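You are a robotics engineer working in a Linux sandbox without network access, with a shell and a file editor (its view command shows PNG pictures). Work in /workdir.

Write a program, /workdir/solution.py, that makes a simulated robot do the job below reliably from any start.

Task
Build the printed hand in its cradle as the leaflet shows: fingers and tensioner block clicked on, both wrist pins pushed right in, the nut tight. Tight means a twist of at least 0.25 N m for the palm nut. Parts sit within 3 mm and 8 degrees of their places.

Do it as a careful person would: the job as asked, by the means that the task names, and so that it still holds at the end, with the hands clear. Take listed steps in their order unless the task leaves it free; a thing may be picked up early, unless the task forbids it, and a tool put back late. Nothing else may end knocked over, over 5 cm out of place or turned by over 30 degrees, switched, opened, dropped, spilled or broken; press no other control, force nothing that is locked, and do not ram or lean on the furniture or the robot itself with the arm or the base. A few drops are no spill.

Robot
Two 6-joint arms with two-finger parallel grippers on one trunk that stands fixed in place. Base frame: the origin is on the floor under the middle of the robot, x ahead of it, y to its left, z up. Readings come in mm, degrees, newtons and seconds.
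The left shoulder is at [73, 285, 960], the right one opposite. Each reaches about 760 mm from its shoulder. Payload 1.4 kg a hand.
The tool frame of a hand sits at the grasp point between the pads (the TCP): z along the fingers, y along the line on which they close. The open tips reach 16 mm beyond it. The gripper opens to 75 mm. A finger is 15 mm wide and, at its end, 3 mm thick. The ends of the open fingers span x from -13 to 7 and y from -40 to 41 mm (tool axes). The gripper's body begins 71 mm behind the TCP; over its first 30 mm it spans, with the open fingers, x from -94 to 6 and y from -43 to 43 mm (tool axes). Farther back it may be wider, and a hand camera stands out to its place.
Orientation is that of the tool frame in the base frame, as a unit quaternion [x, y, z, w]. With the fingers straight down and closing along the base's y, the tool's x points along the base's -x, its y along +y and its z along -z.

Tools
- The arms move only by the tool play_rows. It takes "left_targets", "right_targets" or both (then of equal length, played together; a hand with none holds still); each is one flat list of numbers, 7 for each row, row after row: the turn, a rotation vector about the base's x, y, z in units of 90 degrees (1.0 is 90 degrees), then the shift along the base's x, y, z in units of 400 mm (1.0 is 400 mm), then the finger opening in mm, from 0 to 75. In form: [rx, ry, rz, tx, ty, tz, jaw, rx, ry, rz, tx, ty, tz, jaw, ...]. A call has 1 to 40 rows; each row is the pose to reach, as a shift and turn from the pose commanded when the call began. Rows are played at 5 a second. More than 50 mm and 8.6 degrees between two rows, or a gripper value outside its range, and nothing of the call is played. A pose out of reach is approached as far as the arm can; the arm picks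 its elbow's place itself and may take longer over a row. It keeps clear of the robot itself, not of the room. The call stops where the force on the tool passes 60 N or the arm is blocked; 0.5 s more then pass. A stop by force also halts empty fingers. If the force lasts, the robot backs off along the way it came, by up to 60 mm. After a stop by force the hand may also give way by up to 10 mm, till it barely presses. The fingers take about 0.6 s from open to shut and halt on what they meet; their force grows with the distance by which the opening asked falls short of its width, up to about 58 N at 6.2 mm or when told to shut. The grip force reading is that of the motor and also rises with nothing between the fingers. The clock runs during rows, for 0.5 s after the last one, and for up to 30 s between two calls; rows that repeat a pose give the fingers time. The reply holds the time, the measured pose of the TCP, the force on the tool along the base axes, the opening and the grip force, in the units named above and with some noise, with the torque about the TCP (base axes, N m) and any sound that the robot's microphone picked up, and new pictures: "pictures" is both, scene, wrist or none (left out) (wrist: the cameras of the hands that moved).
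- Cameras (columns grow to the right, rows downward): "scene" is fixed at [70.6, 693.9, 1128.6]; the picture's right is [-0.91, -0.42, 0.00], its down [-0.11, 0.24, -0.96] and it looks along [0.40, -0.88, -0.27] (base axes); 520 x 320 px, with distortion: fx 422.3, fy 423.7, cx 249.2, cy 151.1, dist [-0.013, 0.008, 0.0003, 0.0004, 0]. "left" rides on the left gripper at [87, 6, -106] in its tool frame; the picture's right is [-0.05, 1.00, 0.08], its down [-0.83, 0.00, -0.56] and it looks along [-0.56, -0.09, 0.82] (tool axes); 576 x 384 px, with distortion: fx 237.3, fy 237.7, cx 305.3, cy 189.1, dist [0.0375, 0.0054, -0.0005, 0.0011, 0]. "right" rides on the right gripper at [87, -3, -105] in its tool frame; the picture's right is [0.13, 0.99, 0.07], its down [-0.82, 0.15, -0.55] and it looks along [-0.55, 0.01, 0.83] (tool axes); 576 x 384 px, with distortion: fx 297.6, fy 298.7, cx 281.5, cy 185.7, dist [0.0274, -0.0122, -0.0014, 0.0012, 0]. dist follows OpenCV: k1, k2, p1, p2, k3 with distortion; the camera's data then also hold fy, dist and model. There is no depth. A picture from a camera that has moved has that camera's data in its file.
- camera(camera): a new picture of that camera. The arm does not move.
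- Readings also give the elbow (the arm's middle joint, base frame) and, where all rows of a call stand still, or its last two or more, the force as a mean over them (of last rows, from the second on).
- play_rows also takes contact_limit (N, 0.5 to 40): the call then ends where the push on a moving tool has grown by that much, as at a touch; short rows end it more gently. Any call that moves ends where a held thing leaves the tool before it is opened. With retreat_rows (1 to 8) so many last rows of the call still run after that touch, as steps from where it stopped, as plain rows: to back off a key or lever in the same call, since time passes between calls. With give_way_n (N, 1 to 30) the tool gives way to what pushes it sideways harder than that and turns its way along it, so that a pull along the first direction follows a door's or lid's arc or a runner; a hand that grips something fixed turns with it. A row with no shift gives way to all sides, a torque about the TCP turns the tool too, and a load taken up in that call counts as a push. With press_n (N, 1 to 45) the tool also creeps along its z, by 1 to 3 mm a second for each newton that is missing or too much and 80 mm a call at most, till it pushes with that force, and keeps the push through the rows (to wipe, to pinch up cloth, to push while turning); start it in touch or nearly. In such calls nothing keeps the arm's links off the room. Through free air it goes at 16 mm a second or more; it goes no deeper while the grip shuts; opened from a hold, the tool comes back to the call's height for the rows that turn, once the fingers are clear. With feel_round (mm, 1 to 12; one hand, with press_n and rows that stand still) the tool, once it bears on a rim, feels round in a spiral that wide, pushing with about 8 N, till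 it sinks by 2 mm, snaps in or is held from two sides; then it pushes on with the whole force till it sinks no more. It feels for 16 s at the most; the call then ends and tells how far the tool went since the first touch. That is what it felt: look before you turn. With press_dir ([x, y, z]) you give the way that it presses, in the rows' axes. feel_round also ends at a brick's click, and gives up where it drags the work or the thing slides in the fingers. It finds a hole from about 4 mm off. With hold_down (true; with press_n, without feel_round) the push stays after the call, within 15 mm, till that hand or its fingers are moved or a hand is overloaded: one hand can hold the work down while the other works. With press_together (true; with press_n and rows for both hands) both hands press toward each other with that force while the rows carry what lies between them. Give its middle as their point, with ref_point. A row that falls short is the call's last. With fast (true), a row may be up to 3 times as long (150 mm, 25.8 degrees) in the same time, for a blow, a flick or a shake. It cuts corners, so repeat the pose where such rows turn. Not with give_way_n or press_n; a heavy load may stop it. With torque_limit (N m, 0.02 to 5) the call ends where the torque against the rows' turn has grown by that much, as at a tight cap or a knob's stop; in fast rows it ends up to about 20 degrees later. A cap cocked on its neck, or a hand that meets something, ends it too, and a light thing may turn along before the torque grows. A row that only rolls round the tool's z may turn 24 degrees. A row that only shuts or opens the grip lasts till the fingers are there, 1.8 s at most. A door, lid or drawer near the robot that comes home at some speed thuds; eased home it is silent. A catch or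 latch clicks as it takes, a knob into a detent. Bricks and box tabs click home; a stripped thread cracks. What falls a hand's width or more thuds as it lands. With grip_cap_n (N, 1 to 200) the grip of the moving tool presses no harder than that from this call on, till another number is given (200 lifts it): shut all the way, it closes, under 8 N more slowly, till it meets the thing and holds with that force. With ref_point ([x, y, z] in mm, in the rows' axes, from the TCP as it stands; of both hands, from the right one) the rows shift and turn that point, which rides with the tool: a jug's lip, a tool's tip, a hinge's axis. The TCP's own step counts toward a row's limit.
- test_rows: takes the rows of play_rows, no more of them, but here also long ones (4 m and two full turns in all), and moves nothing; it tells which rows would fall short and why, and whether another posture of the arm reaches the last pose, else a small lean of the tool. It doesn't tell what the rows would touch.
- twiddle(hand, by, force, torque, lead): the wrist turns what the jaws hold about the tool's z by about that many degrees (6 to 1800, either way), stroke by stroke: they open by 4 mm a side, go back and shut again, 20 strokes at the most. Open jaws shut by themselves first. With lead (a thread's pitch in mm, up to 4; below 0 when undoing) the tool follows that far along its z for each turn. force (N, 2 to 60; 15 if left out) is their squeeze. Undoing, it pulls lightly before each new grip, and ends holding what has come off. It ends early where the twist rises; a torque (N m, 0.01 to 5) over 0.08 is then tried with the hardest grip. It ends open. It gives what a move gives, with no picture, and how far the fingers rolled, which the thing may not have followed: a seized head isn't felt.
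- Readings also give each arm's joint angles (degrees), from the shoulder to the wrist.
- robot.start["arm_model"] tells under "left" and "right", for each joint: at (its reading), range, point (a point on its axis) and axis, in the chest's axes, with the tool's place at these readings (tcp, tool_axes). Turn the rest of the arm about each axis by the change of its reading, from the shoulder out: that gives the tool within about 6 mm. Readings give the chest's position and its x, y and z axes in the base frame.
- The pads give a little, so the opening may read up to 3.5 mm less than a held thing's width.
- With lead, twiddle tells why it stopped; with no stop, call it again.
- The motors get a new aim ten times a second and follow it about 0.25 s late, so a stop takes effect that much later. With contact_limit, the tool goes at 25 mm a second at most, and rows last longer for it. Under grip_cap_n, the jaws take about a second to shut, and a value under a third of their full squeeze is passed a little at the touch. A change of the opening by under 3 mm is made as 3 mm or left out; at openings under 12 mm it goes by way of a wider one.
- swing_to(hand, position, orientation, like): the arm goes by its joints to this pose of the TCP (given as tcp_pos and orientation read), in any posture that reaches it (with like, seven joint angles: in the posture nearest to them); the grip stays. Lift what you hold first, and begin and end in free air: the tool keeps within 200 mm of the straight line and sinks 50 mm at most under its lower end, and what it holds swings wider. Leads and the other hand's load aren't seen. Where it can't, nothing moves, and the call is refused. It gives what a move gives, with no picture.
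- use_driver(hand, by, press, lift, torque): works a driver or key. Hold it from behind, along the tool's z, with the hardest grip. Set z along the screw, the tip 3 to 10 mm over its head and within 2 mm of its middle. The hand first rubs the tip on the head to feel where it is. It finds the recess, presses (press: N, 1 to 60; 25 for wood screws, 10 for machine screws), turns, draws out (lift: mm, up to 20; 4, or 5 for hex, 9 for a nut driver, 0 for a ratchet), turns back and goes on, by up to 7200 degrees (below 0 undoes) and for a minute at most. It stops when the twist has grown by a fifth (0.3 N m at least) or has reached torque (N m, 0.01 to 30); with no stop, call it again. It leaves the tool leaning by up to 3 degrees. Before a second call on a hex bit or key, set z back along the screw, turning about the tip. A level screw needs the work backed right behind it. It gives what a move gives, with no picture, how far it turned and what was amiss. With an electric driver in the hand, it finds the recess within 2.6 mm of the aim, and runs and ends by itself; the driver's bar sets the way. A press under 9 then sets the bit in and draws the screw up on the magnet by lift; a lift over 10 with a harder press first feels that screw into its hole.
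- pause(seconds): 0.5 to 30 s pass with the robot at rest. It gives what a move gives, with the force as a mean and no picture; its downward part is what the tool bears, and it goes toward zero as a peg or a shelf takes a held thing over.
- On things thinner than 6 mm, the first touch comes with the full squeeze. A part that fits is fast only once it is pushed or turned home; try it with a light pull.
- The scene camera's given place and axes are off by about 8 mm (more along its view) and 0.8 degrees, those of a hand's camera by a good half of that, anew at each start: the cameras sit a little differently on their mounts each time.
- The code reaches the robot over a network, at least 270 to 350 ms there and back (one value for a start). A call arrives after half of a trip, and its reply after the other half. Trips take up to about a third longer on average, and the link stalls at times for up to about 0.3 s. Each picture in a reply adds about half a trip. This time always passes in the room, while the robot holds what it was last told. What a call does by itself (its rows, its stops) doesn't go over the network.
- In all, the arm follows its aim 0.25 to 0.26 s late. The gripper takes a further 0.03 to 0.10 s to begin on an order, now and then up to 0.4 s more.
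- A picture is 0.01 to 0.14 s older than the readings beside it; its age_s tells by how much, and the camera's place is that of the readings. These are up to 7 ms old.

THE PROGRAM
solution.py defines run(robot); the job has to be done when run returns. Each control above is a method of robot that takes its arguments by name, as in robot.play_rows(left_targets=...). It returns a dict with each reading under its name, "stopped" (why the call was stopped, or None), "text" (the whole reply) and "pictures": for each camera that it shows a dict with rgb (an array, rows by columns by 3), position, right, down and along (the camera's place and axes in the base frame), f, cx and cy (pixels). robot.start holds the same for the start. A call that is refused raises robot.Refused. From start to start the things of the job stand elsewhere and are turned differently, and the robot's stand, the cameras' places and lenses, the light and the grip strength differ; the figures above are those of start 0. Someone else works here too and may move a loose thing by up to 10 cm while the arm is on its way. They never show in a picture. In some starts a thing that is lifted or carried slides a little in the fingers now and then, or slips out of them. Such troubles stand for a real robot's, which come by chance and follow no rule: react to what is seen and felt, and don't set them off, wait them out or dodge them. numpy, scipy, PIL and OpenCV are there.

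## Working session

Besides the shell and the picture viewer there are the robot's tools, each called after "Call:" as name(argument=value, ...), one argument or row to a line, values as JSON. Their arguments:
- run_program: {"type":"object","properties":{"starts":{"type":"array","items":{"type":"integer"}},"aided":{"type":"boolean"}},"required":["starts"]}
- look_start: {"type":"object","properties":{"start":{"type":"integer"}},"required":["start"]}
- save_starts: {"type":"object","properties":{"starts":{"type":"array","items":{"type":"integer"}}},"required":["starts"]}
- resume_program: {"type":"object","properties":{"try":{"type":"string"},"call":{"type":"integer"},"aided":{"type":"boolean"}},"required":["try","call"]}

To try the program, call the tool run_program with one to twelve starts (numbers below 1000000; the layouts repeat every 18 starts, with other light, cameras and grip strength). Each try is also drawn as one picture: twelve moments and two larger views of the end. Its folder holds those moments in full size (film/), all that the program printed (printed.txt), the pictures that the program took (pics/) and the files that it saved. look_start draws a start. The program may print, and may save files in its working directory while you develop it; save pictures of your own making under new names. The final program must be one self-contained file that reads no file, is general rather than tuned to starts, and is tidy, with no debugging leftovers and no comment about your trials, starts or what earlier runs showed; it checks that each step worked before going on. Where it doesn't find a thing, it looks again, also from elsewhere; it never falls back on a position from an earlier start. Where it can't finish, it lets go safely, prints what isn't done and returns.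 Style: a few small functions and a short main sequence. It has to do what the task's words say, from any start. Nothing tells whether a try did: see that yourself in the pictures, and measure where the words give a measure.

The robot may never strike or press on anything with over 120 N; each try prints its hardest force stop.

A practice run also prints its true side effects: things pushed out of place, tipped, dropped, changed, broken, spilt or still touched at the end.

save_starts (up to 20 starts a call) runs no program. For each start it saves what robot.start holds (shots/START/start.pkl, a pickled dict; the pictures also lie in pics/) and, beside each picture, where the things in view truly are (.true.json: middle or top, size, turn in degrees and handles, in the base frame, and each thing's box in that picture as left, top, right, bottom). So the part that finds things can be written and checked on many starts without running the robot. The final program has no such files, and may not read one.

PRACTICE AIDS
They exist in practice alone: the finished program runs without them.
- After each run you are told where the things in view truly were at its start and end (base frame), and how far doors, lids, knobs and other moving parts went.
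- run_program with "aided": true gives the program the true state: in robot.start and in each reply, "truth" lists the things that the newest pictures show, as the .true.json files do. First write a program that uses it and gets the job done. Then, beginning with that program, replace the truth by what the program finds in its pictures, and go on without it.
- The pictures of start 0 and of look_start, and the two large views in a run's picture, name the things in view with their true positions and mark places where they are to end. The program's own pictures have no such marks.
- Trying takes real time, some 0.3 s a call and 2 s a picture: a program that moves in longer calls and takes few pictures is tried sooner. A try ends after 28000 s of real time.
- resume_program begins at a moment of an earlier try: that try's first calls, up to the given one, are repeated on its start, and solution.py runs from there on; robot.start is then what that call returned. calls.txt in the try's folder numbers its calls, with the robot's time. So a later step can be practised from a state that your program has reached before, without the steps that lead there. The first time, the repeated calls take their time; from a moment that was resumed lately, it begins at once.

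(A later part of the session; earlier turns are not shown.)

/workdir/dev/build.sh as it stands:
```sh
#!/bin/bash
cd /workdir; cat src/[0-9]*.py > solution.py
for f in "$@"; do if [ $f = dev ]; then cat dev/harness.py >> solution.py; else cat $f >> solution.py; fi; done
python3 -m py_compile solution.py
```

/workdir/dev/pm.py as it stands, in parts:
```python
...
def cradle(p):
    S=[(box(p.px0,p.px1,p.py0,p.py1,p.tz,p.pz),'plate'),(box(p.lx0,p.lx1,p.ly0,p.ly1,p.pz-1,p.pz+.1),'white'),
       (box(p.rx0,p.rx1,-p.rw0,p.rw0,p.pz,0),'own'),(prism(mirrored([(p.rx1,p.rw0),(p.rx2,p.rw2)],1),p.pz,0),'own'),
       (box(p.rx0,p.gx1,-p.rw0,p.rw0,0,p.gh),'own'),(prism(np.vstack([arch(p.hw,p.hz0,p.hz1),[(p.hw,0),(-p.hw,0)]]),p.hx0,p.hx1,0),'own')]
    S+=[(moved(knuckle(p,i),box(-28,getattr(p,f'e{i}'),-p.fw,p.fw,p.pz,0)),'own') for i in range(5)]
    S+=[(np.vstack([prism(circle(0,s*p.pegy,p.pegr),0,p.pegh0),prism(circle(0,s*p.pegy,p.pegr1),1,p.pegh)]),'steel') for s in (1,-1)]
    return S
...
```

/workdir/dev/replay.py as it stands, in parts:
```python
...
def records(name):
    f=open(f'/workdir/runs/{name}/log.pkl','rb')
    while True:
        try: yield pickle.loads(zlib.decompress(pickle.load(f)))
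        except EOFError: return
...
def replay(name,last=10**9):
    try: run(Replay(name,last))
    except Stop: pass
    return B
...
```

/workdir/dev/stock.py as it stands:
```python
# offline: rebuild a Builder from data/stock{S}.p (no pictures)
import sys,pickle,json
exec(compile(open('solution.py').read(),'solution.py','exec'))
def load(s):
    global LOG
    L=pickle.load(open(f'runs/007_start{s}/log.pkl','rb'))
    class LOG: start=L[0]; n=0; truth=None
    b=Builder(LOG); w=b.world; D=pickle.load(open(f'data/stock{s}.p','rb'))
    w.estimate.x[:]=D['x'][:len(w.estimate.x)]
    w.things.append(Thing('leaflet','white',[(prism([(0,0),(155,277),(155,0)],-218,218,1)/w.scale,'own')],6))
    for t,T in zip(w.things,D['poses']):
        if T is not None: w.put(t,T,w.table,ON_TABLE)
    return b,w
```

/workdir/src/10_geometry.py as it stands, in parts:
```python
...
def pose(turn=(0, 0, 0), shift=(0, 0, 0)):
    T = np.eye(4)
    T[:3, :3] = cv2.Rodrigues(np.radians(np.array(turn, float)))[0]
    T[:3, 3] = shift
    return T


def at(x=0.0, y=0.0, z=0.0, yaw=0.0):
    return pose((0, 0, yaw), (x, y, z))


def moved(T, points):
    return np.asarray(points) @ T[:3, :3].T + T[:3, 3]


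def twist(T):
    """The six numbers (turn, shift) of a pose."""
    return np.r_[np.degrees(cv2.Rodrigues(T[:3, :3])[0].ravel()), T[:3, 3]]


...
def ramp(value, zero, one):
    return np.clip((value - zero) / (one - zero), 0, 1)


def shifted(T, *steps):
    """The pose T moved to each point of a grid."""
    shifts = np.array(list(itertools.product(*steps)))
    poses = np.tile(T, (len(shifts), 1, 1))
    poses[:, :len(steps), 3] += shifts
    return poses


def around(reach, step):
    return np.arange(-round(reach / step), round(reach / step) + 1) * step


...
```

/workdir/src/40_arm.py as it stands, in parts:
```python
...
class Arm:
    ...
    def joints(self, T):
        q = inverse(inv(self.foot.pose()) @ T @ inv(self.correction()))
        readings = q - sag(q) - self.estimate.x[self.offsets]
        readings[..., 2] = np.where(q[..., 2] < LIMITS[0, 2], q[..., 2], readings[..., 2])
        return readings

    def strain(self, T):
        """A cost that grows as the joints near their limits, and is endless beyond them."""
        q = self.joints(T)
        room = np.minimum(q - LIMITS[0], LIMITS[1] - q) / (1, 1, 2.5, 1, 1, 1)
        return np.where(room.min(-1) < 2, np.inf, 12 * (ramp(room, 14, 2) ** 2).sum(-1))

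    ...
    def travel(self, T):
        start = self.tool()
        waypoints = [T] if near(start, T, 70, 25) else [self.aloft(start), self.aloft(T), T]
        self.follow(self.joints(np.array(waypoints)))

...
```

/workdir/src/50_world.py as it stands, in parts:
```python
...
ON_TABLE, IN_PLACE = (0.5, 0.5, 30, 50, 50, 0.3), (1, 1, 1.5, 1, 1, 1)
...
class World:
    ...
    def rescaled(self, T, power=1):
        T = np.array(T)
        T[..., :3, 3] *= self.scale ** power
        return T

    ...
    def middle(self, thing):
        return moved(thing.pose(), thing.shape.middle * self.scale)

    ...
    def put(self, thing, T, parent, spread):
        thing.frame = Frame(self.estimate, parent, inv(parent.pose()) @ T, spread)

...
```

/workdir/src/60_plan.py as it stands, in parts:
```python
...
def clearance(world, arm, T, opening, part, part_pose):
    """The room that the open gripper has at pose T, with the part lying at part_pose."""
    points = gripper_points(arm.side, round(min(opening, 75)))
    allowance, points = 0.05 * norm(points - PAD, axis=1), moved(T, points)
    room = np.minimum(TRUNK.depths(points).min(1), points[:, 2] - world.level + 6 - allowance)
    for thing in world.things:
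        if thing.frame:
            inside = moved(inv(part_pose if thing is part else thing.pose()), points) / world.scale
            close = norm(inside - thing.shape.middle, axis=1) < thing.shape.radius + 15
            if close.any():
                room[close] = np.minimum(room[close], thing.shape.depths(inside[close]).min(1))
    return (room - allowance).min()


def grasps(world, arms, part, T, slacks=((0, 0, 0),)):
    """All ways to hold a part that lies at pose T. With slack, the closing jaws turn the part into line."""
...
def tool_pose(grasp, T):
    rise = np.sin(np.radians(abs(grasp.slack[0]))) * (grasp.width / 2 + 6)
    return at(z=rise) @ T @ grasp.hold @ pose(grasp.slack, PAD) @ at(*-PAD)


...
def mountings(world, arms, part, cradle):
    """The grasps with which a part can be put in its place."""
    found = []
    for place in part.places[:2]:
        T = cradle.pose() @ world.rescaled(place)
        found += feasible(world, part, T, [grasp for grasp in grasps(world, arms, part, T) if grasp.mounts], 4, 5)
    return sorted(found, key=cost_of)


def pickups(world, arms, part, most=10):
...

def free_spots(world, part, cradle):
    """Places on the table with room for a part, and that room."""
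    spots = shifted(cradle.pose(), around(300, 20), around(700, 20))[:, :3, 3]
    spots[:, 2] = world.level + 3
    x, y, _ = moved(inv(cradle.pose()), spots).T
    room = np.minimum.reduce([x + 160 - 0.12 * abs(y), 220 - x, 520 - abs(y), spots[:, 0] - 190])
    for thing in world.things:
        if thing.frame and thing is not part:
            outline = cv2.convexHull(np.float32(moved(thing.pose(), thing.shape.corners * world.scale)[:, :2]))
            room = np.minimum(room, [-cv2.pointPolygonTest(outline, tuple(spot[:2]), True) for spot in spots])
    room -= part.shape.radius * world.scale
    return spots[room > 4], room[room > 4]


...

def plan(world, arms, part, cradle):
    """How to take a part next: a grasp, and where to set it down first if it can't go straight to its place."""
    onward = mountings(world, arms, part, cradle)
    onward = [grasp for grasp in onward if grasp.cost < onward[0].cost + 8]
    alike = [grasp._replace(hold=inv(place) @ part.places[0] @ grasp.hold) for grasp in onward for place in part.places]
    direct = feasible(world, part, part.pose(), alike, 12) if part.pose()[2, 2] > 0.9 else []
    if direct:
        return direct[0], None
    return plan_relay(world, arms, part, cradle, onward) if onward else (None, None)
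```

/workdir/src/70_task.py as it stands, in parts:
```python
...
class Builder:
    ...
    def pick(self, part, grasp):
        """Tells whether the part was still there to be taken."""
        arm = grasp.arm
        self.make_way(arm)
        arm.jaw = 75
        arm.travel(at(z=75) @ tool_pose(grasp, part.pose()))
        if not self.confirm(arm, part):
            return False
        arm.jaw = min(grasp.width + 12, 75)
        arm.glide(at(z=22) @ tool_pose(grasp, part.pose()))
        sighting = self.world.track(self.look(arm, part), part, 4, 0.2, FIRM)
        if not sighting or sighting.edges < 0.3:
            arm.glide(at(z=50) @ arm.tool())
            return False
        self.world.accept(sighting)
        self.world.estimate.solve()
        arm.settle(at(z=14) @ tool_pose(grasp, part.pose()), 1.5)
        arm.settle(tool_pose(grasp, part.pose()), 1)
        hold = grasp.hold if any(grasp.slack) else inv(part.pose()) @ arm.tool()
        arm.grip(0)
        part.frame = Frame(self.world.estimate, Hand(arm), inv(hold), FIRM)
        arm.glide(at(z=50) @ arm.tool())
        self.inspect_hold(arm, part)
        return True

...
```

View /workdir/v/a.png

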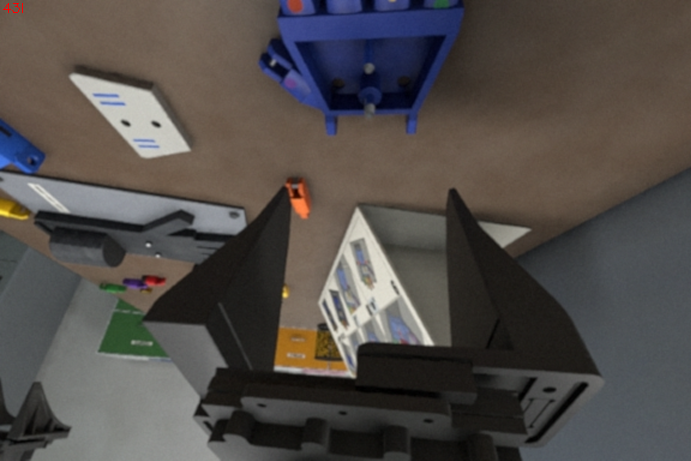

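```bash
cd /workdir && export OMP_NUM_THREADS=1 OPENBLAS_NUM_THREADS=1 && python3 - <<'E'
s=open('src/60_plan.py').read()
a=s.index('def free_spots'); b=s.index('def plan(world')
s=s[:a]+'''def free_poses(world, part, cradle, rest):
    """Poses on the table, lying on the given face, that leave a part room; and that room."""
    lying = world.rescaled(at(*-moved(rest, part.shape.middle)[:2]) @ rest)
    poses = np.vstack([shifted(at(450, 0, world.level, yaw) @ lying, around(260, 20), around(900, 20))
                       for yaw in range(0, 360, 15)])
    cells = np.dstack([*np.meshgrid(np.arange(0, 900, 2), np.arange(-1100, 1100, 2)), np.zeros((1100, 450))])
    x, y, _ = np.moveaxis(moved(inv(cradle.pose()), cells), 2, 0)
    free = np.uint8((x > 0.12 * abs(y) - 160) & (x < 220) & (abs(y) < 520) & (cells[..., 0] > 190))
    for thing in world.things:
        if thing.frame and thing is not part:
            corners = moved(thing.pose(), thing.shape.corners * world.scale) - cells[0, 0]
            cv2.fillConvexPoly(free, cv2.convexHull(np.int32(corners[:, :2] / 2)), 0)
    rim = part.shape.corners[ConvexHull(moved(rest, part.shape.corners)[:, :2]).vertices]
    corners = poses[:, :2] @ np.insert(rim * world.scale, 3, 1, axis=1).T - cells[0, 0, :2, None]
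    column, row = np.int32(corners / 2).transpose(1, 0, 2)
    room = 2 * cv2.distanceTransform(free, cv2.DIST_L2, 5)[row, column].min(1)
    return poses[room > 8], room[room > 8]


def plan_relay(world, arms, part, cradle, onward):
    """A grasp and a pose on the table that bring a part to where one of the onward grasps can take it."""
    first = pickups(world, arms, part, 10 if part.pose()[2, 2] > 0.9 else 40)
    for rest in part.rests:
        usable = [grasp for grasp in first if (rest @ grasp.hold)[2, 2] < -0.45 and abs((rest @ grasp.hold)[2, 1]) < 0.3]
        if not usable:
            continue
        poses, room = free_poses(world, part, cradle, rest)
        leaving = np.array([grasp.cost + 10 * (1 + (rest @ grasp.hold)[2, 2]) + grasp.arm.strain(poses @ grasp.hold)
                            for grasp in usable])
        taking = np.array([grasp.cost + grasp.arm.strain(poses @ inv(rest) @ part.rests[0] @ grasp.hold) for grasp in onward])
        costs = (leaving.min(0) + taking.min(0) + 10 * ramp(room, 40, 8)
                 + norm(poses[:, :2, 3] - part.pose()[:2, 3], axis=1) / 200 + 4 * ramp(poses[:, 0, 3], 340, 240))
        for i in np.argsort(costs)[:min(300, np.isfinite(costs).sum())]:
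            pair = usable[leaving[:, i].argmin()], onward[taking[:, i].argmin()]
            if all(clearance(world, grasp.arm, poses[i] @ grasp.hold, grasp.width + 12, part, poses[i]) > 0
                   for grasp in pair[:1 + (rest is part.rests[0])]):
                return pair[0], poses[i]
    return None, None


'''+s[b:]
s=s.replace("if grasp.mounts], 4, 5)","if grasp.mounts], 4)")
open('src/60_plan.py','w').write(s)
s=open('src/70_task.py').read()
s=s.replace("""        arm.travel(at(z=75) @ tool_pose(grasp, part.pose()))
""","""        T = tool_pose(grasp, part.pose())
        arm.travel(at(z=10) @ T @ at(*moved(inv(T), self.world.middle(part))[:2] - (8, 0), -55 - 0.4 * part.shape.radius))
""")
open('src/70_task.py','w').write(s)
E
dev/build.sh dev; cat > /tmp/a.py <<'E'
exec(open('dev/stock.py').read())
b,w=load(18)
for p in b.parts:
    for k in range(3):
        if not p.frame: break
        g,relay=plan(w,b.arms,p,b.cradle)
        if relay is None: break
        w.put(p,relay,w.table,ON_TABLE)
    w.put(p,b.cradle.pose()@w.rescaled(p.places[0]),b.cradle.frame,IN_PLACE)
E
python3 /tmp/a.py
```

```text
#0 t=1 PLAN palm at [279. -87. 744.  14.   0.] right cost 9 w 14 lean -6  
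#0 t=1 PLAN green link at [ 617. -127.  744.   95.    0.] right cost 7 w 52 lean 30  relay [379. -56. 744. 120.   0.]
#0 t=2 PLAN green link at [379. -56. 744. 120.   0.] right cost 5 w 16 lean 12  
#0 t=2 PLAN yellow link at [ 323. -427.  744. -138.    0.] right cost 5 w 16 lean 12  
#0 t=2 PLAN orange link at [ 440. -118.  744. -173.    0.] right cost 0 w 16 lean 12  relay [382. -81. 744. 120.   0.]
#0 t=2 PLAN orange link at [382. -81. 744. 120.   0.] right cost 5 w 16 lean 12  
#0 t=2 PLAN red link at [ 535. -484.  744.   76.    0.] right cost 5 w 16 lean 12  
#0 t=2 PLAN purple link at [ 343.  101.  744. -167.    0.] right cost 0 w 16 lean 12  relay [358.  92. 744. -45.   0.]
#0 t=2 PLAN purple link at [358.  92. 744. -45.   0.] right cost 5 w 16 lean 12  
#0 t=2 PLAN green tip at [556.   0. 744.  50.   0.] right cost 8 w 16 lean 30  
#0 t=2 PLAN yellow tip at [ 287. -313.  744. -106.    0.] right cost 6 w 16 lean 18  
#0 t=2 PLAN orange tip at [ 468. -720.  744.  -63.    0.] right cost 9 w 16 lean 30  
#0 t=2 PLAN red tip at [504. 107. 744. 155.   0.] left cost 0 w 16 lean 12  relay [421.  65. 744.  60.   0.]
#0 t=2 PLAN red tip at [421.  65. 744.  60.   0.] right cost 5 w 16 lean 18  
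#0 t=4 PLAN purple tip at [ 621. -177.  744. -104.    0.] right cost 25 w 40 lean 24 (-12, 0, 0) relay [ 357. -103.  744.   15.    0.]
#0 t=4 PLAN purple tip at [ 357. -103.  744.   15.    0.] right cost 4 w 16 lean 12  
#0 t=4 PLAN tendon bar at [ 380. -658.  744.  -75.    0.] right cost 6 w 48 lean 18  
#0 t=4 PLAN cover at [440. -19. 744.  -7.   0.] NONE 
#0 t=4 PLAN nut at [ 594. -624.  744.   24.    0.] right cost 13 w 24 lean 36  relay [ 510. -520.  744.   30.    0.]
#0 t=4 PLAN nut at [ 510. -520.  744.   30.    0.] right cost 5 w 24 lean -0  
#0 t=5 PLAN cuff at [616. 168. 744. -64.   1.] left cost 13 w 14 lean 36  relay [442.  20. 744.   0.   0.]
#0 t=5 PLAN cuff at [442.  20. 744.   0.   0.] right cost 10 w 14 lean 12  
#0 t=5 PLAN first wrist pin at [ 497. -399.  752.  131.    0.] right cost 7 w 19 lean -6  
#0 t=5 PLAN second wrist pin at [ 437. -425.  752.  166.    0.] right cost 10 w 19 lean -12  
#0 t=5 PLAN tensioner block at [ 449. -572.  744. -112.    0.] right cost 5 w 27 lean 12  
```

```bash
cd /workdir && export OMP_NUM_THREADS=1 OPENBLAS_NUM_THREADS=1 && cat >> dev/stock.py <<'E'
def why(b,p,only=True):
  w=b.world
  for T in (b.cradle.pose()@w.rescaled(p.places[0]),p.pose()):
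    for g in grasps(w,b.arms,p,T):
      if g.mounts or not only:
        P=tool_pose(g,T)
        if g.arm.strain(P)<1e9: print(g.arm.side,round(g.cost,1),g.arm.joints(P).round(),g.arm.strain(P).round(1),round(clearance(w,g.arm,P,g.width+4,p,T),1),round(clearance(w,g.arm,P,g.width+12,p,T),1),twist(g.hold)[3:],g.hold[:3,0].round(2))
    print()
def built(b,n):
    w=b.world
    for p in b.parts[:n]: w.put(p,b.cradle.pose()@w.rescaled(p.places[0]),b.cradle.frame,IN_PLACE)
E
cat > /tmp/a.py <<'E'
exec(open('dev/stock.py').read())
b,w=load(18); built(b,12); why(b,b.parts[12])
E
python3 /tmp/a.py
```

```text
right 3.2 [-2. 41. 79. 58. -3. 77.] 0.0 -0.1 -0.3 [14.6  1.1 16.3] [0.  1.  0.1]
right 1.4 [ 0. 40. 80. 58.  3. 79.] 0.0 -0.1 -0.3 [14.6  2.  15.7] [0. 1. 0.]
right 0.4 [ 3. 39. 80. 58.  9. 82.] 0.0 -0.1 -0.3 [14.6  2.8 16.2] [ 0.   1.  -0.1]
right 0.0 [ 5. 38. 80. 58. 15. 84.] 0.0 -0.1 -0.3 [14.6  3.6 16.5] [ 0.   1.  -0.2]
right 0.4 [ 8. 38. 80. 59. 20. 87.] 0.0 -0.1 -0.3 [14.6  4.4 16.7] [ 0.   0.9 -0.3]
right 1.4 [11. 39. 80. 60. 26. 90.] 0.0 -0.1 -0.3 [14.6  5.1 16.8] [ 0.   0.9 -0.4]
right 3.2 [13. 40. 79. 62. 32. 93.] 0.0 -0.1 -0.3 [14.6  5.7 16.6] [ 0.   0.9 -0.5]
right 3.2 [ 15.  40.  80.  58.   8. -86.] 0.0 -0.1 -0.3 [14.6 -1.2 16.3] [ 0.  -1.   0.1]
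right 1.4 [ 12.  39.  80.  57.   2. -89.] 0.0 -0.1 -0.3 [14.6 -2.  15.7] [ 0. -1. -0.]
right 0.4 [ 10.  38.  80.  58.  -4. -91.] 0.0 -0.1 -0.3 [14.6 -2.8 16.2] [ 0.  -1.  -0.1]
right 0.0 [  7.  38.  80.  59.  -9. -94.] 0.0 -0.1 -0.3 [14.6 -3.6 16.5] [ 0.  -1.  -0.2]
right 0.4 [  4.  39.  80.  60. -15. -97.] 0.0 -0.1 -0.3 [14.6 -4.4 16.7] [ 0.  -0.9 -0.3]
right 1.4 [   2.   39.   78.   61.  -21. -100.] 0.0 -0.1 -0.3 [14.6 -5.1 16.8] [ 0.  -0.9 -0.4]
right 3.2 [  -1.   41.   77.   64.  -27. -103.] 0.1 -0.1 -0.3 [14.6 -5.7 16.6] [ 0.  -0.9 -0.5]

left 0.4 [-43.  71.  27.  78.   3.  57.] 8.1 0.5 3.7 [14.6  2.8 16.2] [ 0.   1.  -0.1]
left 0.0 [-41.  66.  39.  69.   8.  59.] 1.2 0.5 3.7 [14.6  3.6 16.5] [ 0.   1.  -0.2]
left 0.4 [-39.  61.  47.  62.  13.  60.] 0.0 0.5 3.7 [14.6  4.4 16.7] [ 0.   0.9 -0.3]
left 1.4 [-37.  58.  54.  56.  18.  60.] 0.0 0.5 3.7 [14.6  5.1 16.8] [ 0.   0.9 -0.4]
left 3.2 [-35.  56.  60.  49.  24.  61.] 0.0 0.5 3.7 [14.6  5.7 16.6] [ 0.   0.9 -0.5]
right 3.2 [ 43.  73.  26.  82.   6. -45.] 13.5 0.5 3.8 [14.6 -1.2 16.3] [ 0.  -1.   0.1]
right 1.4 [ 41.  65.  40.  71.   2. -46.] 0.8 0.5 3.7 [14.6 -2.  15.7] [ 0. -1. -0.]
right 0.4 [ 40.  59.  51.  62.  -2. -48.] 0.0 0.5 3.7 [14.6 -2.8 16.2] [ 0.  -1.  -0.1]
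right 0.0 [ 38.  55.  59.  54.  -6. -49.] 0.0 0.5 3.7 [14.6 -3.6 16.5] [ 0.  -1.  -0.2]
right 0.4 [ 37.  51.  67.  46. -11. -50.] 0.0 0.5 3.7 [14.6 -4.4 16.7] [ 0.  -0.9 -0.3]
right 1.4 [ 35.  48.  74.  38. -16. -50.] 0.0 0.5 3.7 [14.6 -5.1 16.8] [ 0.  -0.9 -0.4]
right 3.2 [ 33.  46.  79.  31. -21. -50.] 0.0 0.5 3.7 [14.6 -5.7 16.6] [ 0.  -0.9 -0.5]
```

```bash
cd /workdir && sed -i 's/0.05 \* norm(points - PAD, axis=1)/0.05 * norm((points - PAD) * (1, 0.3, 1), axis=1)/' src/60_plan.py && dev/build.sh dev
```

```text
(no output)
```

Call:
run_program(
  starts=[18,19],
  aided=true,
)

```text
start 18: the program ran to its end; ended at 1476 s after 845 calls; force stops 2, the hardest at 60 N; side effects: none; picture: runs/009_start18/film.png
truly, at the start (base frame, mm): printed palm middle [301.0, -70.0, 761.0], turned -76.0 degrees; tendon bar middle [381.0, -658.0, 750.0], turned -165.0 degrees; palm cover middle [454.0, -21.0, 747.0], turned -97.0 degrees; forearm cuff middle [618.0, 162.0, 769.0], turned -154.0 degrees; wrist pin middle [435.0, -423.0, 751.0], turned 164.0 degrees; wrist pin middle [496.0, -397.0, 751.0], turned -48.0 degrees; thumb link middle [323.0, 97.0, 751.0], turned 57.0 degrees; thumb tip middle [618.0, -189.0, 751.0], turned 121.0 degrees; finger link middle [539.0, -462.0, 751.0], turned -23.0 degrees; finger tip middle [487.0, 114.0, 751.0], turned 56.0 degrees; finger link middle [416.0, -121.0, 751.0], turned 94.0 degrees; finger tip middle [477.0, -737.0, 751.0], turned -156.0 degrees; finger link middle [306.0, -442.0, 751.0], turned 136.0 degrees; finger tip middle [282.0, -330.0, 751.0], turned 168.0 degrees; finger link middle [616.0, -106.0, 751.0], turned 17.0 degrees; finger tip middle [565.0, 11.0, 751.0],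 turned -27.0 degrees
truly, at the end (base frame, mm): printed palm middle [486.0, -256.0, 782.0], turned -84.0 degrees; tendon bar middle [489.0, -266.0, 775.0], turned -88.0 degrees; palm cover middle [454.0, -33.0, 747.0], turned -94.0 degrees; forearm cuff middle [399.0, -277.0, 790.0], turned -83.0 degrees; wrist pin middle [435.0, -428.0, 751.0], turned -179.0 degrees; wrist pin middle [420.0, -416.0, 756.0], turned 156.0 degrees; thumb link middle [490.0, -192.0, 772.0], turned -84.0 degrees; thumb tip middle [618.0, -189.0, 751.0], turned 121.0 degrees; finger link middle [539.0, -462.0, 751.0], turned -23.0 degrees; finger tip middle [598.0, -202.0, 772.0], turned -85.0 degrees; finger link middle [372.0, -77.0, 751.0], turned -145.0 degrees; finger tip middle [642.0, -234.0, 761.0], turned -78.0 degrees; finger link middle [306.0, -442.0, 751.0], turned 136.0 degrees; finger tip middle [637.0, -273.0, 762.0], turned -96.0 degrees; finger link middle [552.0, -305.0, 774.0], turned -84.0 degrees; finger tip middle [585.0, -307.0, 773.0], turned -84.0 degrees

start 19: the program ran to its end; ended at 1607 s after 951 calls; force stops 0; side effects: none; picture: runs/009_start19/film.png
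truly, at the start (base frame, mm): printed palm middle [526.0, 55.0, 759.0], turned 24.0 degrees; tendon bar middle [325.0, -771.0, 749.0], turned -58.0 degrees; palm cover middle [404.0, -52.0, 746.0], turned 110.0 degrees; forearm cuff middle [261.0, -108.0, 766.0], turned -160.0 degrees; wrist pin middle [574.0, -555.0, 750.0], turned -153.0 degrees; thumb link middle [294.0, -557.0, 750.0], turned 59.0 degrees; thumb tip middle [419.0, -398.0, 750.0], turned -61.0 degrees; finger link middle [490.0, -539.0, 750.0], turned -102.0 degrees; finger tip middle [334.0, -511.0, 750.0], turned 101.0 degrees; finger link middle [531.0, -105.0, 750.0], turned 21.0 degrees; finger tip middle [271.0, 54.0, 750.0], turned 104.0 degrees; finger link middle [571.0, -446.0, 750.0], turned 23.0 degrees; finger tip middle [223.0, -268.0, 750.0], turned 76.0 degrees; finger link middle [238.0, -629.0, 750.0], turned -89.0 degrees; finger tip middle [309.0, 128.0, 750.0], turned 14.0 degrees; palm nut middle [301.0, -618.0, 748.0], turned -65.0 degrees
truly, at the end (base frame, mm): printed palm middle [393.0, -265.0, 783.0], turned -94.0 degrees; tendon bar middle [393.0, -275.0, 776.0], turned -111.0 degrees; palm cover middle [404.0, -52.0, 746.0], turned 110.0 degrees; forearm cuff middle [271.0, -158.0, 766.0], turned 57.0 degrees; wrist pin middle [344.0, -227.0, 760.0], turned 80.0 degrees; wrist pin middle [393.0, -342.0, 755.0], turned 133.0 degrees; thumb link middle [410.0, -196.0, 769.0], turned -94.0 degrees; thumb tip middle [440.0, -133.0, 750.0], turned 37.0 degrees; finger link middle [454.0, -240.0, 769.0], turned -93.0 degrees; finger tip middle [488.0, -237.0, 770.0], turned -91.0 degrees; finger link middle [531.0, -105.0, 750.0], turned 21.0 degrees; finger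 tip middle [500.0, -257.0, 769.0], turned -83.0 degrees; finger link middle [453.0, -293.0, 770.0], turned -94.0 degrees; finger tip middle [216.0, -232.0, 750.0], turned 21.0 degrees; finger link middle [471.0, -314.0, 770.0], turned -1.0 degrees; finger tip middle [499.0, -303.0, 767.0], turned 58.0 degrees
```

```bash
cd /workdir; wc runs/009_start18/log.txt; cut -c1-330 runs/009_start18/log.txt | head -70
```

```text
  652  9979 52745 runs/009_start18/log.txt
STOCK scale 0.980 level 744.3 [ 462. -269.  763.    7.    0.] [ 685. -209.  745.    2.    0.] 0.53 0.40 0.46 0.41 0.37 0.39 0.45 0.49 0.43 0.37 0.31 0.51 0.73 0.57 0.64 0.45 0.43 0.51
#38 t=57 PLAN palm at [279. -88. 745.  14.   0.] right cost 6 w 15 lean -6  
  #40 find palm 1v 0.46 [279. -88. 744.  14.   1.] | true  palm d=[-0.4  0.7 -1.9] yaw -76.0 tilt 0
  #57 hold w=13.4 e=0.69 [-0.5  0.2  0.1 -0.4  0.   0.6] | true  palm d=[-0.6  0.6 -1.7] yaw -76.0 tilt 1
  #59 hold w=13.4 e=0.67 [-0.4  2.1 -0.4 -0.7  0.1  0.7] | true  palm d=[ 0.2 -0.2 -1.6] yaw -84.0 tilt 2
  #68 hold w=13.4 e=0.65 [-0.3  2.1 -0.2 -0.6  0.1  0.6] | true  palm d=[ 0.1  0.1 -1.9] yaw -84.0 tilt 0
  #77 hold w=13.4 e=0.66 [-0.2  2.1 -0.1 -0.5  0.1  0.5] | true  palm d=[ 0.1  0.  -1.8] yaw -83.0 tilt 1
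   descend 1.00 [ 2.5 -0.4 -0.7]
   descend 0.67 [3.9 0.1 1.7]
   descend 0.33 [ 3.7 -1.4  4. ]
    #81 play_rows {'press_n': 8} F=[1.1, 0.7, 7.8] w=13.4 
   press 8 [ 4.1 -1.8  7.1]
    #82 play_rows {'press_n': 1} F=[-0.4, 0.9, 2.9] w=13.4 
   eased [ 1.1 -0.8  1.1]
   RESULT 0.57 [ 0.3 -0.6 -0.3 -0.7 -0.6  1.9]
#86 t=59 PLAN green link at [ 617. -126.  745.   95.    0.] right cost 7 w 52 lean 30  relay [379. -56. 745. 120.   0.]
  #88 find green link 1v 0.44 [ 617. -126.  745.   95.    0.] | true  link d=[ 0.3  1.9 -2.5] yaw 17.0 tilt 0
  #99 hold w=51.4 e=0.60 [-0.6  4.2 -0.9 -1.  -0.2 -1.9] | true  link d=[ 2.1  2.  -2.3] yaw 17.0 tilt 1
  #101 hold w=51.4 e=0.63 [-0.7  3.1  0.2 -0.8 -0.3 -2.2] | true  link d=[ 1.7  2.6 -1.7] yaw 41.0 tilt 5
#106 t=60 PLAN green link at [379. -56. 745. 120.   0.] right cost 4 w 16 lean 12  
  #108 find green link 1v 0.46 [382. -54. 744. 120.   0.] | true  link d=[ 0.6  2.  -2. ] yaw 42.0 tilt 0
  #120 hold w=15.6 e=0.70 [-1.   0.6 -0.8  0.5 -0.   0.1] | true  link d=[ 0.   2.8 -2.9] yaw 42.0 tilt 0
  #123 hold w=15.6 e=0.59 [ 0.6  0.9 -0.1 -1.2  0.3  2.8] | true  link d=[-1.1 -0.1 -0.5] yaw -84.0 tilt 1
  #129 hold w=15.6 e=0.54 [ 0.5  0.5  0.2 -1.   0.3  2.4] | true  link d=[-0.8 -0.5 -0.9] yaw -83.0 tilt 1
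  #138 hold w=15.6 e=0.52 [ 0.4  0.3  0.2 -1.   0.2  2.3] | true  link d=[-0.3 -0.3 -0.8] yaw -83.0 tilt 0
   descend 1.00 [-0.2 -0.5  1.3]
   descend 0.80 [0.6 0.4 1.8]
   descend 0.60 [ 0.2 -0.   0.8]
   descend 0.40 [ 0.5 -1.   2. ]
   descend 0.20 [ 0.6  0.4 -2.1]
   descend 0.00 [ 1.  -0.6  0.4]
    #145 play_rows {'press_n': 8} F=[-1.0, 0.6, 9.0] w=15.6 
   press 8 [ 1.6 -0.3 -1.4]
    #146 play_rows {'press_n': 20} F=[-8.4, -0.1, 18.7] w=15.6 
   press 20 [ 2.4 -0.2 -4.8]
    #147 play_rows {'press_n': 35} F=[-11.9, -0.5, 31.6] w=15.6 
   press 35 [  4.9  -0.7 -10. ]
    #148 play_rows {'press_n': 1} F=[2.9, 0.0, 10.2] w=15.6 
   eased [ 5.2 -0.8 -2.3]
   RESULT 0.62 [ 0.6 -1.2  1.7  2.2  0.7  1. ]
#152 t=62 PLAN yellow link at [ 323. -428.  744. -138.    0.] right cost 4 w 16 lean 12  
  #155 find yellow link 1v 0.37 [ 293. -465.  752.   38.   90.] | true  link d=[ 0.8  1.7 -0.8] yaw 136.0 tilt 0
#155 t=63 PLAN yellow link at [ 293. -465.  752.   38.   90.] right cost 4 w 18 lean 12  relay [ 407. -509.  752.    0.   90.]
  #158 find yellow link 1v 0.49 [ 323. -428.  744. -138.    0.] | true  link d=[-0.1  1.4 -1.9] yaw 136.0 tilt 0
#158 t=64 PLAN yellow link at [ 323. -428.  744. -138.    0.] right cost 4 w 16 lean 12  
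  #161 find yellow link 1v 0.39 [ 293. -466.  752.   39.   90.] | true  link d=[1.  2.4 0.2] yaw 136.0 tilt 0
#161 t=66 PLAN yellow link at [ 293. -466.  752.   39.   90.] right cost 4 w 60 lean 12  relay [ 407. -509.  752.    0.   90.]
  #163 find yellow link 1v 0.40 [ 323. -428.  762. -141.  180.] | true  link d=[ 0.4  0.5 -1.6] yaw 136.0 tilt 0
#163 t=68 PLAN yellow link at [ 323. -428.  762. -141.  180.] right cost 0 w 16 lean 6  relay [ 394. -464.  762.  -45.  180.]
  #165 find yellow link 1v 0.39 [ 319. -424.  752. -141.   90.] | true  link d=[-0.8  2.9 -0.9] yaw 136.0 tilt 0
#165 t=70 PLAN yellow link at [ 319. -424.  752. -141.   90.] right cost 4 w 18 lean 6  relay [ 407. -509.  752.    0.   90.]
  #167 find yellow link 1v 0.38 [ 293. -465.  752.   39.   90.] | true  link d=[ 1.1  1.9 -1. ] yaw 136.0 tilt 0
TROUBLE yellow link it could not be taken
#169 t=70 PLAN orange link at [ 440. -118.  744. -173.    0.] right cost 0 w 16 lean 12  relay [382. -81. 744. 120.   0.]
  #172 find orange link 1v 0.32 [ 394. -130.  750.    4.   90.] | true  link d=[-1.2 -1.3  2.1] yaw 94.0 tilt 0
#172 t=72 PLAN orange link at [ 394. -130.  750.    4.   90.] right cost 4 w 18 lean 12  relay [393. -91. 752. 135.  90.]
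  #174 find orange link 1v 0.30 [ 391. -131.  751.    4.   90.] | true  link d=[ 1.3 -0.9 -0.1] yaw 94.0 tilt 0
  #188 hold w=15.8 e=0.28 [ 1.9 -1.   0.3 -0.1  2.8  2.4] | true  link d=[-5.  -2.6  3.4] yaw 91.0 tilt 2
  #191 hold w=15.7 e=0.32 [-0.2 -1.2  0.9 -0.7  2.8  3.4] | true  link d=[ 4.8 -0.9  4.1] yaw -138.0 tilt 1
#199 t=74 PLAN orange link at [393. -91. 752. 135.  90.] right cost 4 w 18 lean 12  relay [393. -91. 752. 135.  90.]
  #201 find orange link 1v 0.42 [363. -55. 754. -49.  90.] | true  link d=[-0.3  1.6 -2.7] yaw -145.0 tilt 0
#201 t=75 PLAN orange link at [363. -55. 754. -49.  90.] left cost 4 w 18 lean 12  relay [366. -55. 752. -60.  90.]
  #206 find orange link 1v 0.43 [358. -59. 762. -52. 179.] | true  link d=[-0.5  0.3 -1.7] yaw -145.0 tilt 0
#206 t=77 PLAN orange link at [358. -59. 762. -52. 179.] right cost 0 w 16 lean 12  relay [364. -63. 762.  75. 180.]
  #211 find orange link 1v 0.35 [387. -96. 744. 128.   0.] | true  link d=[-0.2  0.5 -1.9] yaw -145.0 tilt 0
#211 t=77 PLAN orange link at [387. -96. 744. 128.   0.] right cost 4 w 16 lean 12  
  #214 find orange link 1v 0.52 [358. -59. 744. -52.   0.] | true  link d=[-0.7  0.9 -1.9] yaw -145.0 tilt 0
TROUBLE orange link it could not be taken
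#216 t=78 PLAN red link at [ 535. -485.  744.   76.    1.] right cost 4 w 16 lean 12  
  #218 find red link 1v 0.30 [ 541. -488.  753.   72.   90.] | true  link d=[-0.1  3.1 -1.8] yaw -23.0 tilt 0
```

```bash
cd /workdir && f(){ grep -E "PLAN|TROUBLE|RESULT|sound|click|twiddle|stopped|   press|eased|descend 0.00" $1 | awk '/PLAN/{p=$4" "$5; if(p==l) next; l=p; printf "\n%s %s:",$1,p; next} {gsub(/ +/," "); printf "%s;",$0}' | cut -c1-700; }; f runs/009_start18/log.txt | tail -n +6;  echo; f runs/009_start19/log.txt
```

```text
#216 red link:TROUBLE red link it could not be taken;
#234 purple link: descend 0.00 [ 0.4 -0.2 1.2]; press 8 [ 1.2 -0.3 0.5]; press 20 [ 0.9 -0.3 -2.9]; press 35 [-0.2 -0.5 -9.6]; eased [ 1.6 -0.6 -0.5]; RESULT 0.58 [-0.3 0.4 0.2 -2.6 0.4 4.5];
#296 green tip: descend 0.00 [-1.3 0.4 2.4]; press 8 [-1.1 0.4 0.5]; press 20 [-1.1 0.4 -2.1]; press 35 [-2.2 0.7 -9.5]; eased [-0.7 0.4 0.9]; RESULT 0.74 [ 0.5 2.8 2.7 1.1 -0.1 2.4];
#336 yellow tip: descend 0.00 [1.6 0.5 0.7]; press 8 [ 3. 0.9 -1. ]; press 20 [10.1 1. -3.9]; press 35 [ 30.8 -1. -12.8]; eased [30.5 -0.6 -7.2]; RESULT 0.26 [ 0.9 0.7 -0.2 -2.4 -5.5 4.9];
#380 orange tip: #381 play_rows {} F=[-5.7, -1.3, 0.6] w=37.4 stops so far: 1, the hardest at 60 N | stopped in row 6 (right hand): the force on the tool passed its limit at 60 N (the readings are from after the stop); the commanded pose is now the measured one; #383 play_rows {} F=[-3.5, -2.1, 0.5] w=39.2 stops so far: 2, the hardest at 60 N | stopped in row 6 (right hand): the force on the tool passed its limit at 60 N (the readings are from after the stop); the commanded pose is now the measured one; descend 0.00 [1.4 0.4 0.9]; press 8 [ 4.7 0.6 -0.7]; press 20 [14. 0.9 -3.8]; press 35 [ 17.4 1.6 -10.5]; eased [19.4 1.5 -1.2]; RESULT 0.37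 [ 3.2 -3. 0.4 8.3 -4.4 -6. ];
#452 red tip: press 8 [ 9.6 1.1 -0.9]; press 20 [10.2 1.2 -4.3]; press 35 [13.2 2.1 -8. ]; eased [13.6 1.7 -2.3]; RESULT 0.56 [ 1. 3.2 -0.5 11.5 0. 1. ];
#522 purple tip:TROUBLE purple tip it was not found;
#564 tendon bar: descend 0.00 [-1.7 0.6 3. ]; press 8 [-1.8 0.7 2.2]; eased [-1.6 0.6 3.4]; RESULT 0.71 [-0.9 -1. -2. -0.7 0.3 3.2];
#614 cover at:TROUBLE cover it cannot be reached;
#616 nut at: descend 0.00 [-0.4 -0. 4.3]; press 8 [-1.1 -0.1 2.2]; #671 twiddle {'hand': 'right', 'by': 1800, 'force': 20, 'torque': 0.35, 'lead': 2} F=[0.6, -0.2, 0.3] w=74.6 stops so far: 2, the hardest at 60 N | fingers rolled: 103.0 | strokes: 5; eased [ 6.6 -2.9 -12.5]; RESULT 0.81 [-0.6 0.1 1.4 -0.5 2.4 8. ];
#675 cuff at: press 8 [ 2.1 0.8 -7.9]; eased [ 2.2 0.9 -7.4]; RESULT 0.63 [-0.8 -2.1 -0.7 1.8 -0. -5.2];
#756 first wrist: descend 0.00 [-2.7 1.7 0.5]; press 8 [-1.7 4. 0.5]; press 20 [-0.6 8.5 0.8]; press 35 [ 1.2 15.1 -0.3]; eased [-1.6 9.5 -0.3]; RESULT 0.17 [ 0.2 -0.9 -3.4 -2.4 3.6 -0.3];
#798 second wrist:TROUBLE second wrist pin it cannot be reached;
#804 tensioner block: press 8 [-1.8 0.5 9. ]; press 20 [ 2. -0.2 0.5]; press 35 [ 1. 0.3 -4.8]; eased [ 2.1 -0.2 2.3]; RESULT 0.81 [-0.6 2.2 1.2 2.6 -0.1 2.6];


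#39 palm at: descend 0.00 [ 0.2 -0. 5.3]; press 8 [ 0.2 -0.5 5.2]; eased [ 0.1 -0.4 5.6]; RESULT 0.54 [ 0.1 -0.6 0.3 -0.7 -0.1 1.5];
#137 green link: press 8 [ 3.3 0.8 -1.2]; press 20 [ 3.9 0.7 -2.5]; press 35 [ 3.4 1. -8. ]; eased [ 5.7 0.6 -1. ]; RESULT 0.40 [-0.5 0.5 -0.5 3.5 0.3 0.7];
#180 yellow link: descend 0.00 [ 0. -0.3 1.9]; press 8 [ 0.8 -0.4 0.7]; press 20 [ 0.9 -0.3 -0.6]; press 35 [ 0.1 -0.4 -6. ]; eased [ 2.1 -0.3 0.6]; RESULT 0.52 [-0.7 -2.1 0.1 1.7 -0. 1.2];
#251 orange link:TROUBLE orange link it could not be taken;
#266 red link: descend 0.00 [0.3 1.6 1.2]; press 8 [0.7 1.7 0.4]; press 20 [ 1.1 1.8 -0.9]; press 35 [ 0.6 1.8 -6. ]; eased [2.2 1.6 0.6]; RESULT 0.50 [-1.8 -1.2 -0.3 3.4 0.4 0.5];
#312 purple link: press 8 [ 3.9 2.1 17. ]; press 20 [5.8 4. 3. ]; press 35 [ 5. 4.3 -1.6]; eased [6.3 4.4 3.7]; RESULT 0.30 [-0.9 1.9 -0.3 -9.1 -0.9 7.9];
#348 green tip: descend 0.00 [1.7 0.7 0.8]; press 8 [ 2.6 0.7 -1.5]; press 20 [ 2.9 0.6 -2.7]; press 35 [ 2. 0.5 -8.3]; eased [ 3.8 0.7 -1.1]; RESULT 0.56 [-1.7 1. -0.3 3.9 -1.5 -0.8];
#399 yellow tip:TROUBLE yellow tip it is not in the hand;
#418 orange tip: descend 0.00 [-1.5 1.6 1.6]; press 8 [-1.2 1.6 0.6]; press 20 [-0.6 1.9 -0.7]; press 35 [-1. 1.8 -6.6]; eased [1.5 1.8 0.6]; RESULT 0.66 [ 0.4 -0.9 0.5 0.4 0.5 -0.4];
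#485 red tip: descend 0.00 [-1.2 -0.3 3. ]; press 8 [-1.2 -0.6 2.8]; press 20 [-1.3 -0.8 1.4]; press 35 [-2.5 -0.6 -4.9]; eased [-0.9 -0.4 2.4]; RESULT 0.63 [-2. 0.3 -1.9 3.3 -1.8 -0.1];
#546 purple tip: press 8 [ 0.4 0.5 14.4]; press 20 [ 0.8 -0.1 13. ]; press 35 [2.3 0.7 5.1]; eased [ 4.4 1.6 11.4]; RESULT 0.32 [-3.3 -1.3 -2.7 -6.4 4.7 2.6];
#586 tendon bar: press 8 [-2. -0.5 24.5]; eased [-2. -0.5 24.6]; RESULT 0.81 [ 2. -4.9 1.3 -0.7 0.3 4.5];
#650 cover at:TROUBLE cover it cannot be reached;
#652 nut at: descend 0.00 [-1.2 -0.4 5.3]; press 8 [-1. -0.1 5.1]; #685 twiddle {'hand': 'right', 'by': 1800, 'force': 20, 'torque': 0.35, 'lead': 2} F=[0.2, -0.2, 1.5] w=75.0 fingers rolled: 102.0 | strokes: 4; eased [ 2.8 -3.1 -5.5]; RESULT 0.74 [-1.3 1.5 -1.8 -0.1 1.9 6.6];
#689 cuff at: descend 0.00 [ 0.1 -0.1 -1.2]; press 8 [ 1.2 -0.1 -9.1]; eased [ 0.7 -0.4 -8.6]; RESULT 0.61 [-0.1 -4.2 -0.3 1.4 -0.2 -6.1];
#733 first wrist: press 8 [ 2. -12.3 -0.7]; press 20 [ 9.7 -4.3 -3.2]; press 35 [10.7 1.7 -6.6]; eased [10.2 -4.1 -7.4]; RESULT 0.08 [-0.3 0.5 0.3 -3.9 -6.3 3.8];
#801 second wrist: press 8 [ 2.4 17.7 5.1]; press 20 [ 1. 13.5 5.2]; press 35 [1.1 5.9 3.2]; eased [ 2.8 13.5 3.1]; RESULT 0.29 [-0.4 3.5 0.2 -1.1 -5.4 9.6];
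#887 tensioner block: descend 0.00 [-1.3 -0.9 4.3]; press 8 [-1.4 -0.9 4.6]; press 20 [-1.1 -0.9 3.8]; press 35 [-1.4 -1.2 -0.8]; eased [-0. -1. 3.]; RESULT 0.66 [-3.4 -1.4 -0.7 -5.2 1. 1.2];
```

View /workdir/runs/009_start18/film.png

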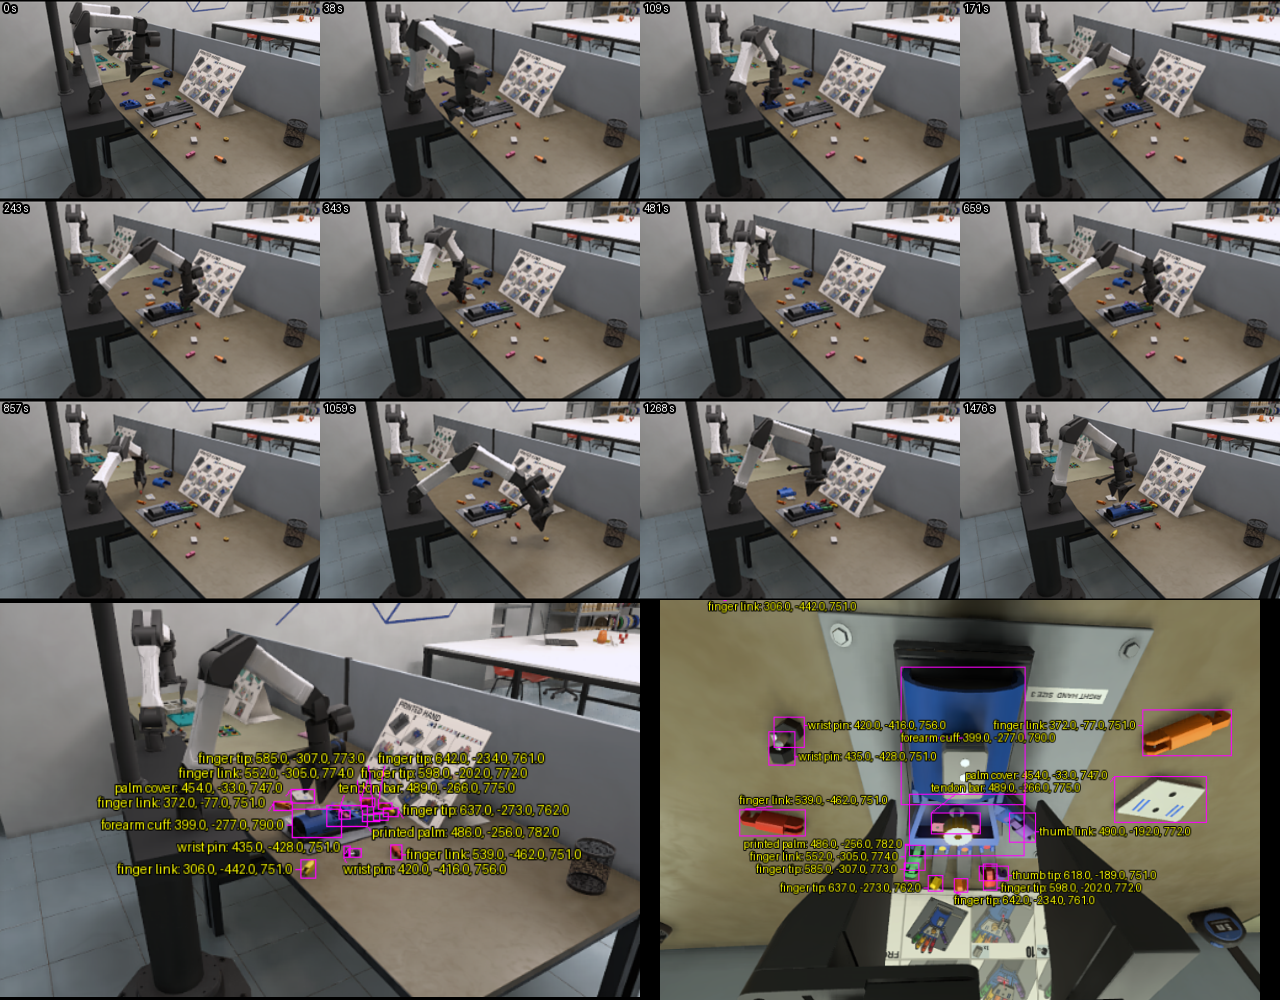

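```bash
cd /workdir && export OMP_NUM_THREADS=1 OPENBLAS_NUM_THREADS=1 && cat > /tmp/a.py <<'E'
exec(open('dev/replay.py').read())
for name in ('009_start18','009_start19'):
    keys=collections.defaultdict(list)
    for n,(nm,kw,r) in enumerate(records(name)):
        for k in r: keys[k[:60]].append(n)
        if nm=='twiddle' and name[-1]=='8': print(r['text'])
    print({k:(len(v) if len(v)>12 else v) for k,v in keys.items() if len(v)<600})
E
python3 /tmp/a.py; ls runs/009_start18 runs/009_start18/film; head -c 600 runs/009_start18/calls.txt
```

```text
t: 1202.8
left_tcp_pos: [167.5, 590.4, 951.4]
left_orientation: [-0.574, 0.818, 0.018, 0.024]
left_ft_force: [0.1, -0.3, -0.8]
left_mean force: [0.18, -0.07, 0.18]
left_wrist_torque: [0.0, -0.02, 0.03]
left_opening: 75.0
left_gripper_force: 0.0
left_joint angles: [-69.7, 14.8, 0.0, 93.8, 67.9, 90.1, 0.4]
left_elbow: [90.1, 381.9, 1214.9]
right_tcp_pos: [469.4, -268.3, 802.2]
right_orientation: [0.857, 0.514, 0.037, 0.025]
right_ft_force: [0.6, -0.2, 0.3]
right_mean force: [0.34, -0.24, 0.94]
right_wrist_torque: [-0.05, -0.06, 0.08]
right_opening: 74.6
right_gripper_force: 0.1
right_joint angles: [-1.0, 32.1, 0.0, 106.4, 36.5, 90.2, 117.1]
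right_elbow: [220.0, -302.9, 1184.0]
chest position: [0.1, 0.0, 959.9]
chest axes: [[1.0, 0.0, 0.0], [0.0, 1.0, 0.0], [0.0, 0.0, 1.0]]
stops so far: 2, the hardest at 60 N
fingers rolled: 103.0
strokes: 5
{'arm_model': [0], "right joints allow a turn about the tool's z of": 588, "left joints allow a turn about the tool's z of": 82, 'taken': 174, 'left_mean force': 100, 'right_mean force': 100, 'heard': [290, 839], 'stops so far': 373, 'stopped in row 6 (right hand)': [381, 383], 'fingers rolled': [671], 'strokes': [671]}
{'arm_model': [0], "left joints allow a turn about the tool's z of": 36, 'taken': 193, 'left_mean force': 118, 'right_mean force': 118, 'right hand out of reach, approached as far as the arm can': [261, 402, 890], 'fingers rolled': [685], 'strokes': [685]}
runs/009_start18:
calls.txt
film
film.png
log.pkl
log.txt
pics
printed.txt
solution.py

runs/009_start18/film:
00_0s.png
01_38s.png
02_109s.png
03_171s.png
04_243s.png
05_343s.png
06_481s.png
07_659s.png
08_857s.png
09_1059s.png
10_1268s.png
11_1476s.png
1 5.3 s play_rows
2 9.7 s play_rows
3 10.1 s camera
4 12.7 s play_rows
5 13.1 s camera
6 15.7 s play_rows
7 16.0 s camera
8 18.7 s play_rows
9 19.0 s camera
10 21.7 s play_rows
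11 22.0 s camera
12 25.7 s play_rows
13 26.0 s camera
14 28.6 s play_rows
15 29.0 s camera
16 31.9 s play_rows
17 32.2 s camera
18 35.8 s play_rows
19 36.2 s camera
20 37.6 s play_rows
21 41.5 s play_rows
22 41.8 s camera
23 44.5 s play_rows
24 44.8 s camera
25 47.4 s play_rows
26 47.8 s camera
27 50.4 s play_rows
28 50.8 s camera
29 53.4 s play_rows
30 53.8 s camera
31 57.4 s play_rows
32 57.7 s camera
33 60.4 s play_r
```

```bash
cd /workdir && grep -h -B4 -A4 "heard" runs/009_start18/log.txt | cut -c1-250; python3 dev/pics.py 009_start18 86 152 296 336 614 675 756 798 845 -c 3 --crop 130 0 440 230 -s 1.4
```

```text
   descend 0.20 [ 0.3  1.2 -1.8]
   descend 0.00 [ 0.4 -0.2  1.2]
    #289 play_rows {'press_n': 8} F=[0.6, -0.2, 9.3] w=15.7 
   press 8 [ 1.2 -0.3  0.5]
    #290 play_rows {'press_n': 20} F=[-4.1, -1.0, 19.8] w=15.7 heard: snap
   press 20 [ 0.9 -0.3 -2.9]
    #291 play_rows {'press_n': 35} F=[-9.0, -2.5, 33.0] w=15.7 
   press 35 [-0.2 -0.5 -9.6]
    #292 play_rows {'press_n': 1} F=[2.1, 1.1, 8.7] w=15.7 
--
    #837 play_rows {} F=[1.4, 0.6, 11.0] w=26.3 stops so far: 2, the hardest at 60 N
   descend 0.25 [-1.9  1.2  5.7]
    #838 play_rows {'press_n': 8} F=[0.1, -0.1, 10.0] w=26.3 stops so far: 2, the hardest at 60 N
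   press 8 [-1.8  0.5  9. ]
    #839 play_rows {'press_n': 20} F=[-4.0, -0.9, 19.7] w=26.4 heard: snap | stops so far: 2, the hardest at 60 N
   press 20 [ 2.  -0.2  0.5]
    #840 play_rows {'press_n': 35} F=[-4.8, -0.4, 33.5] w=26.4 stops so far: 2, the hardest at 60 N
   press 35 [ 1.   0.3 -4.8]
    #841 play_rows {'press_n': 1} F=[-1.8, 0.4, 5.3] w=26.4 stops so far: 2, the hardest at 60 N
9 (966, 1302, 3)
```

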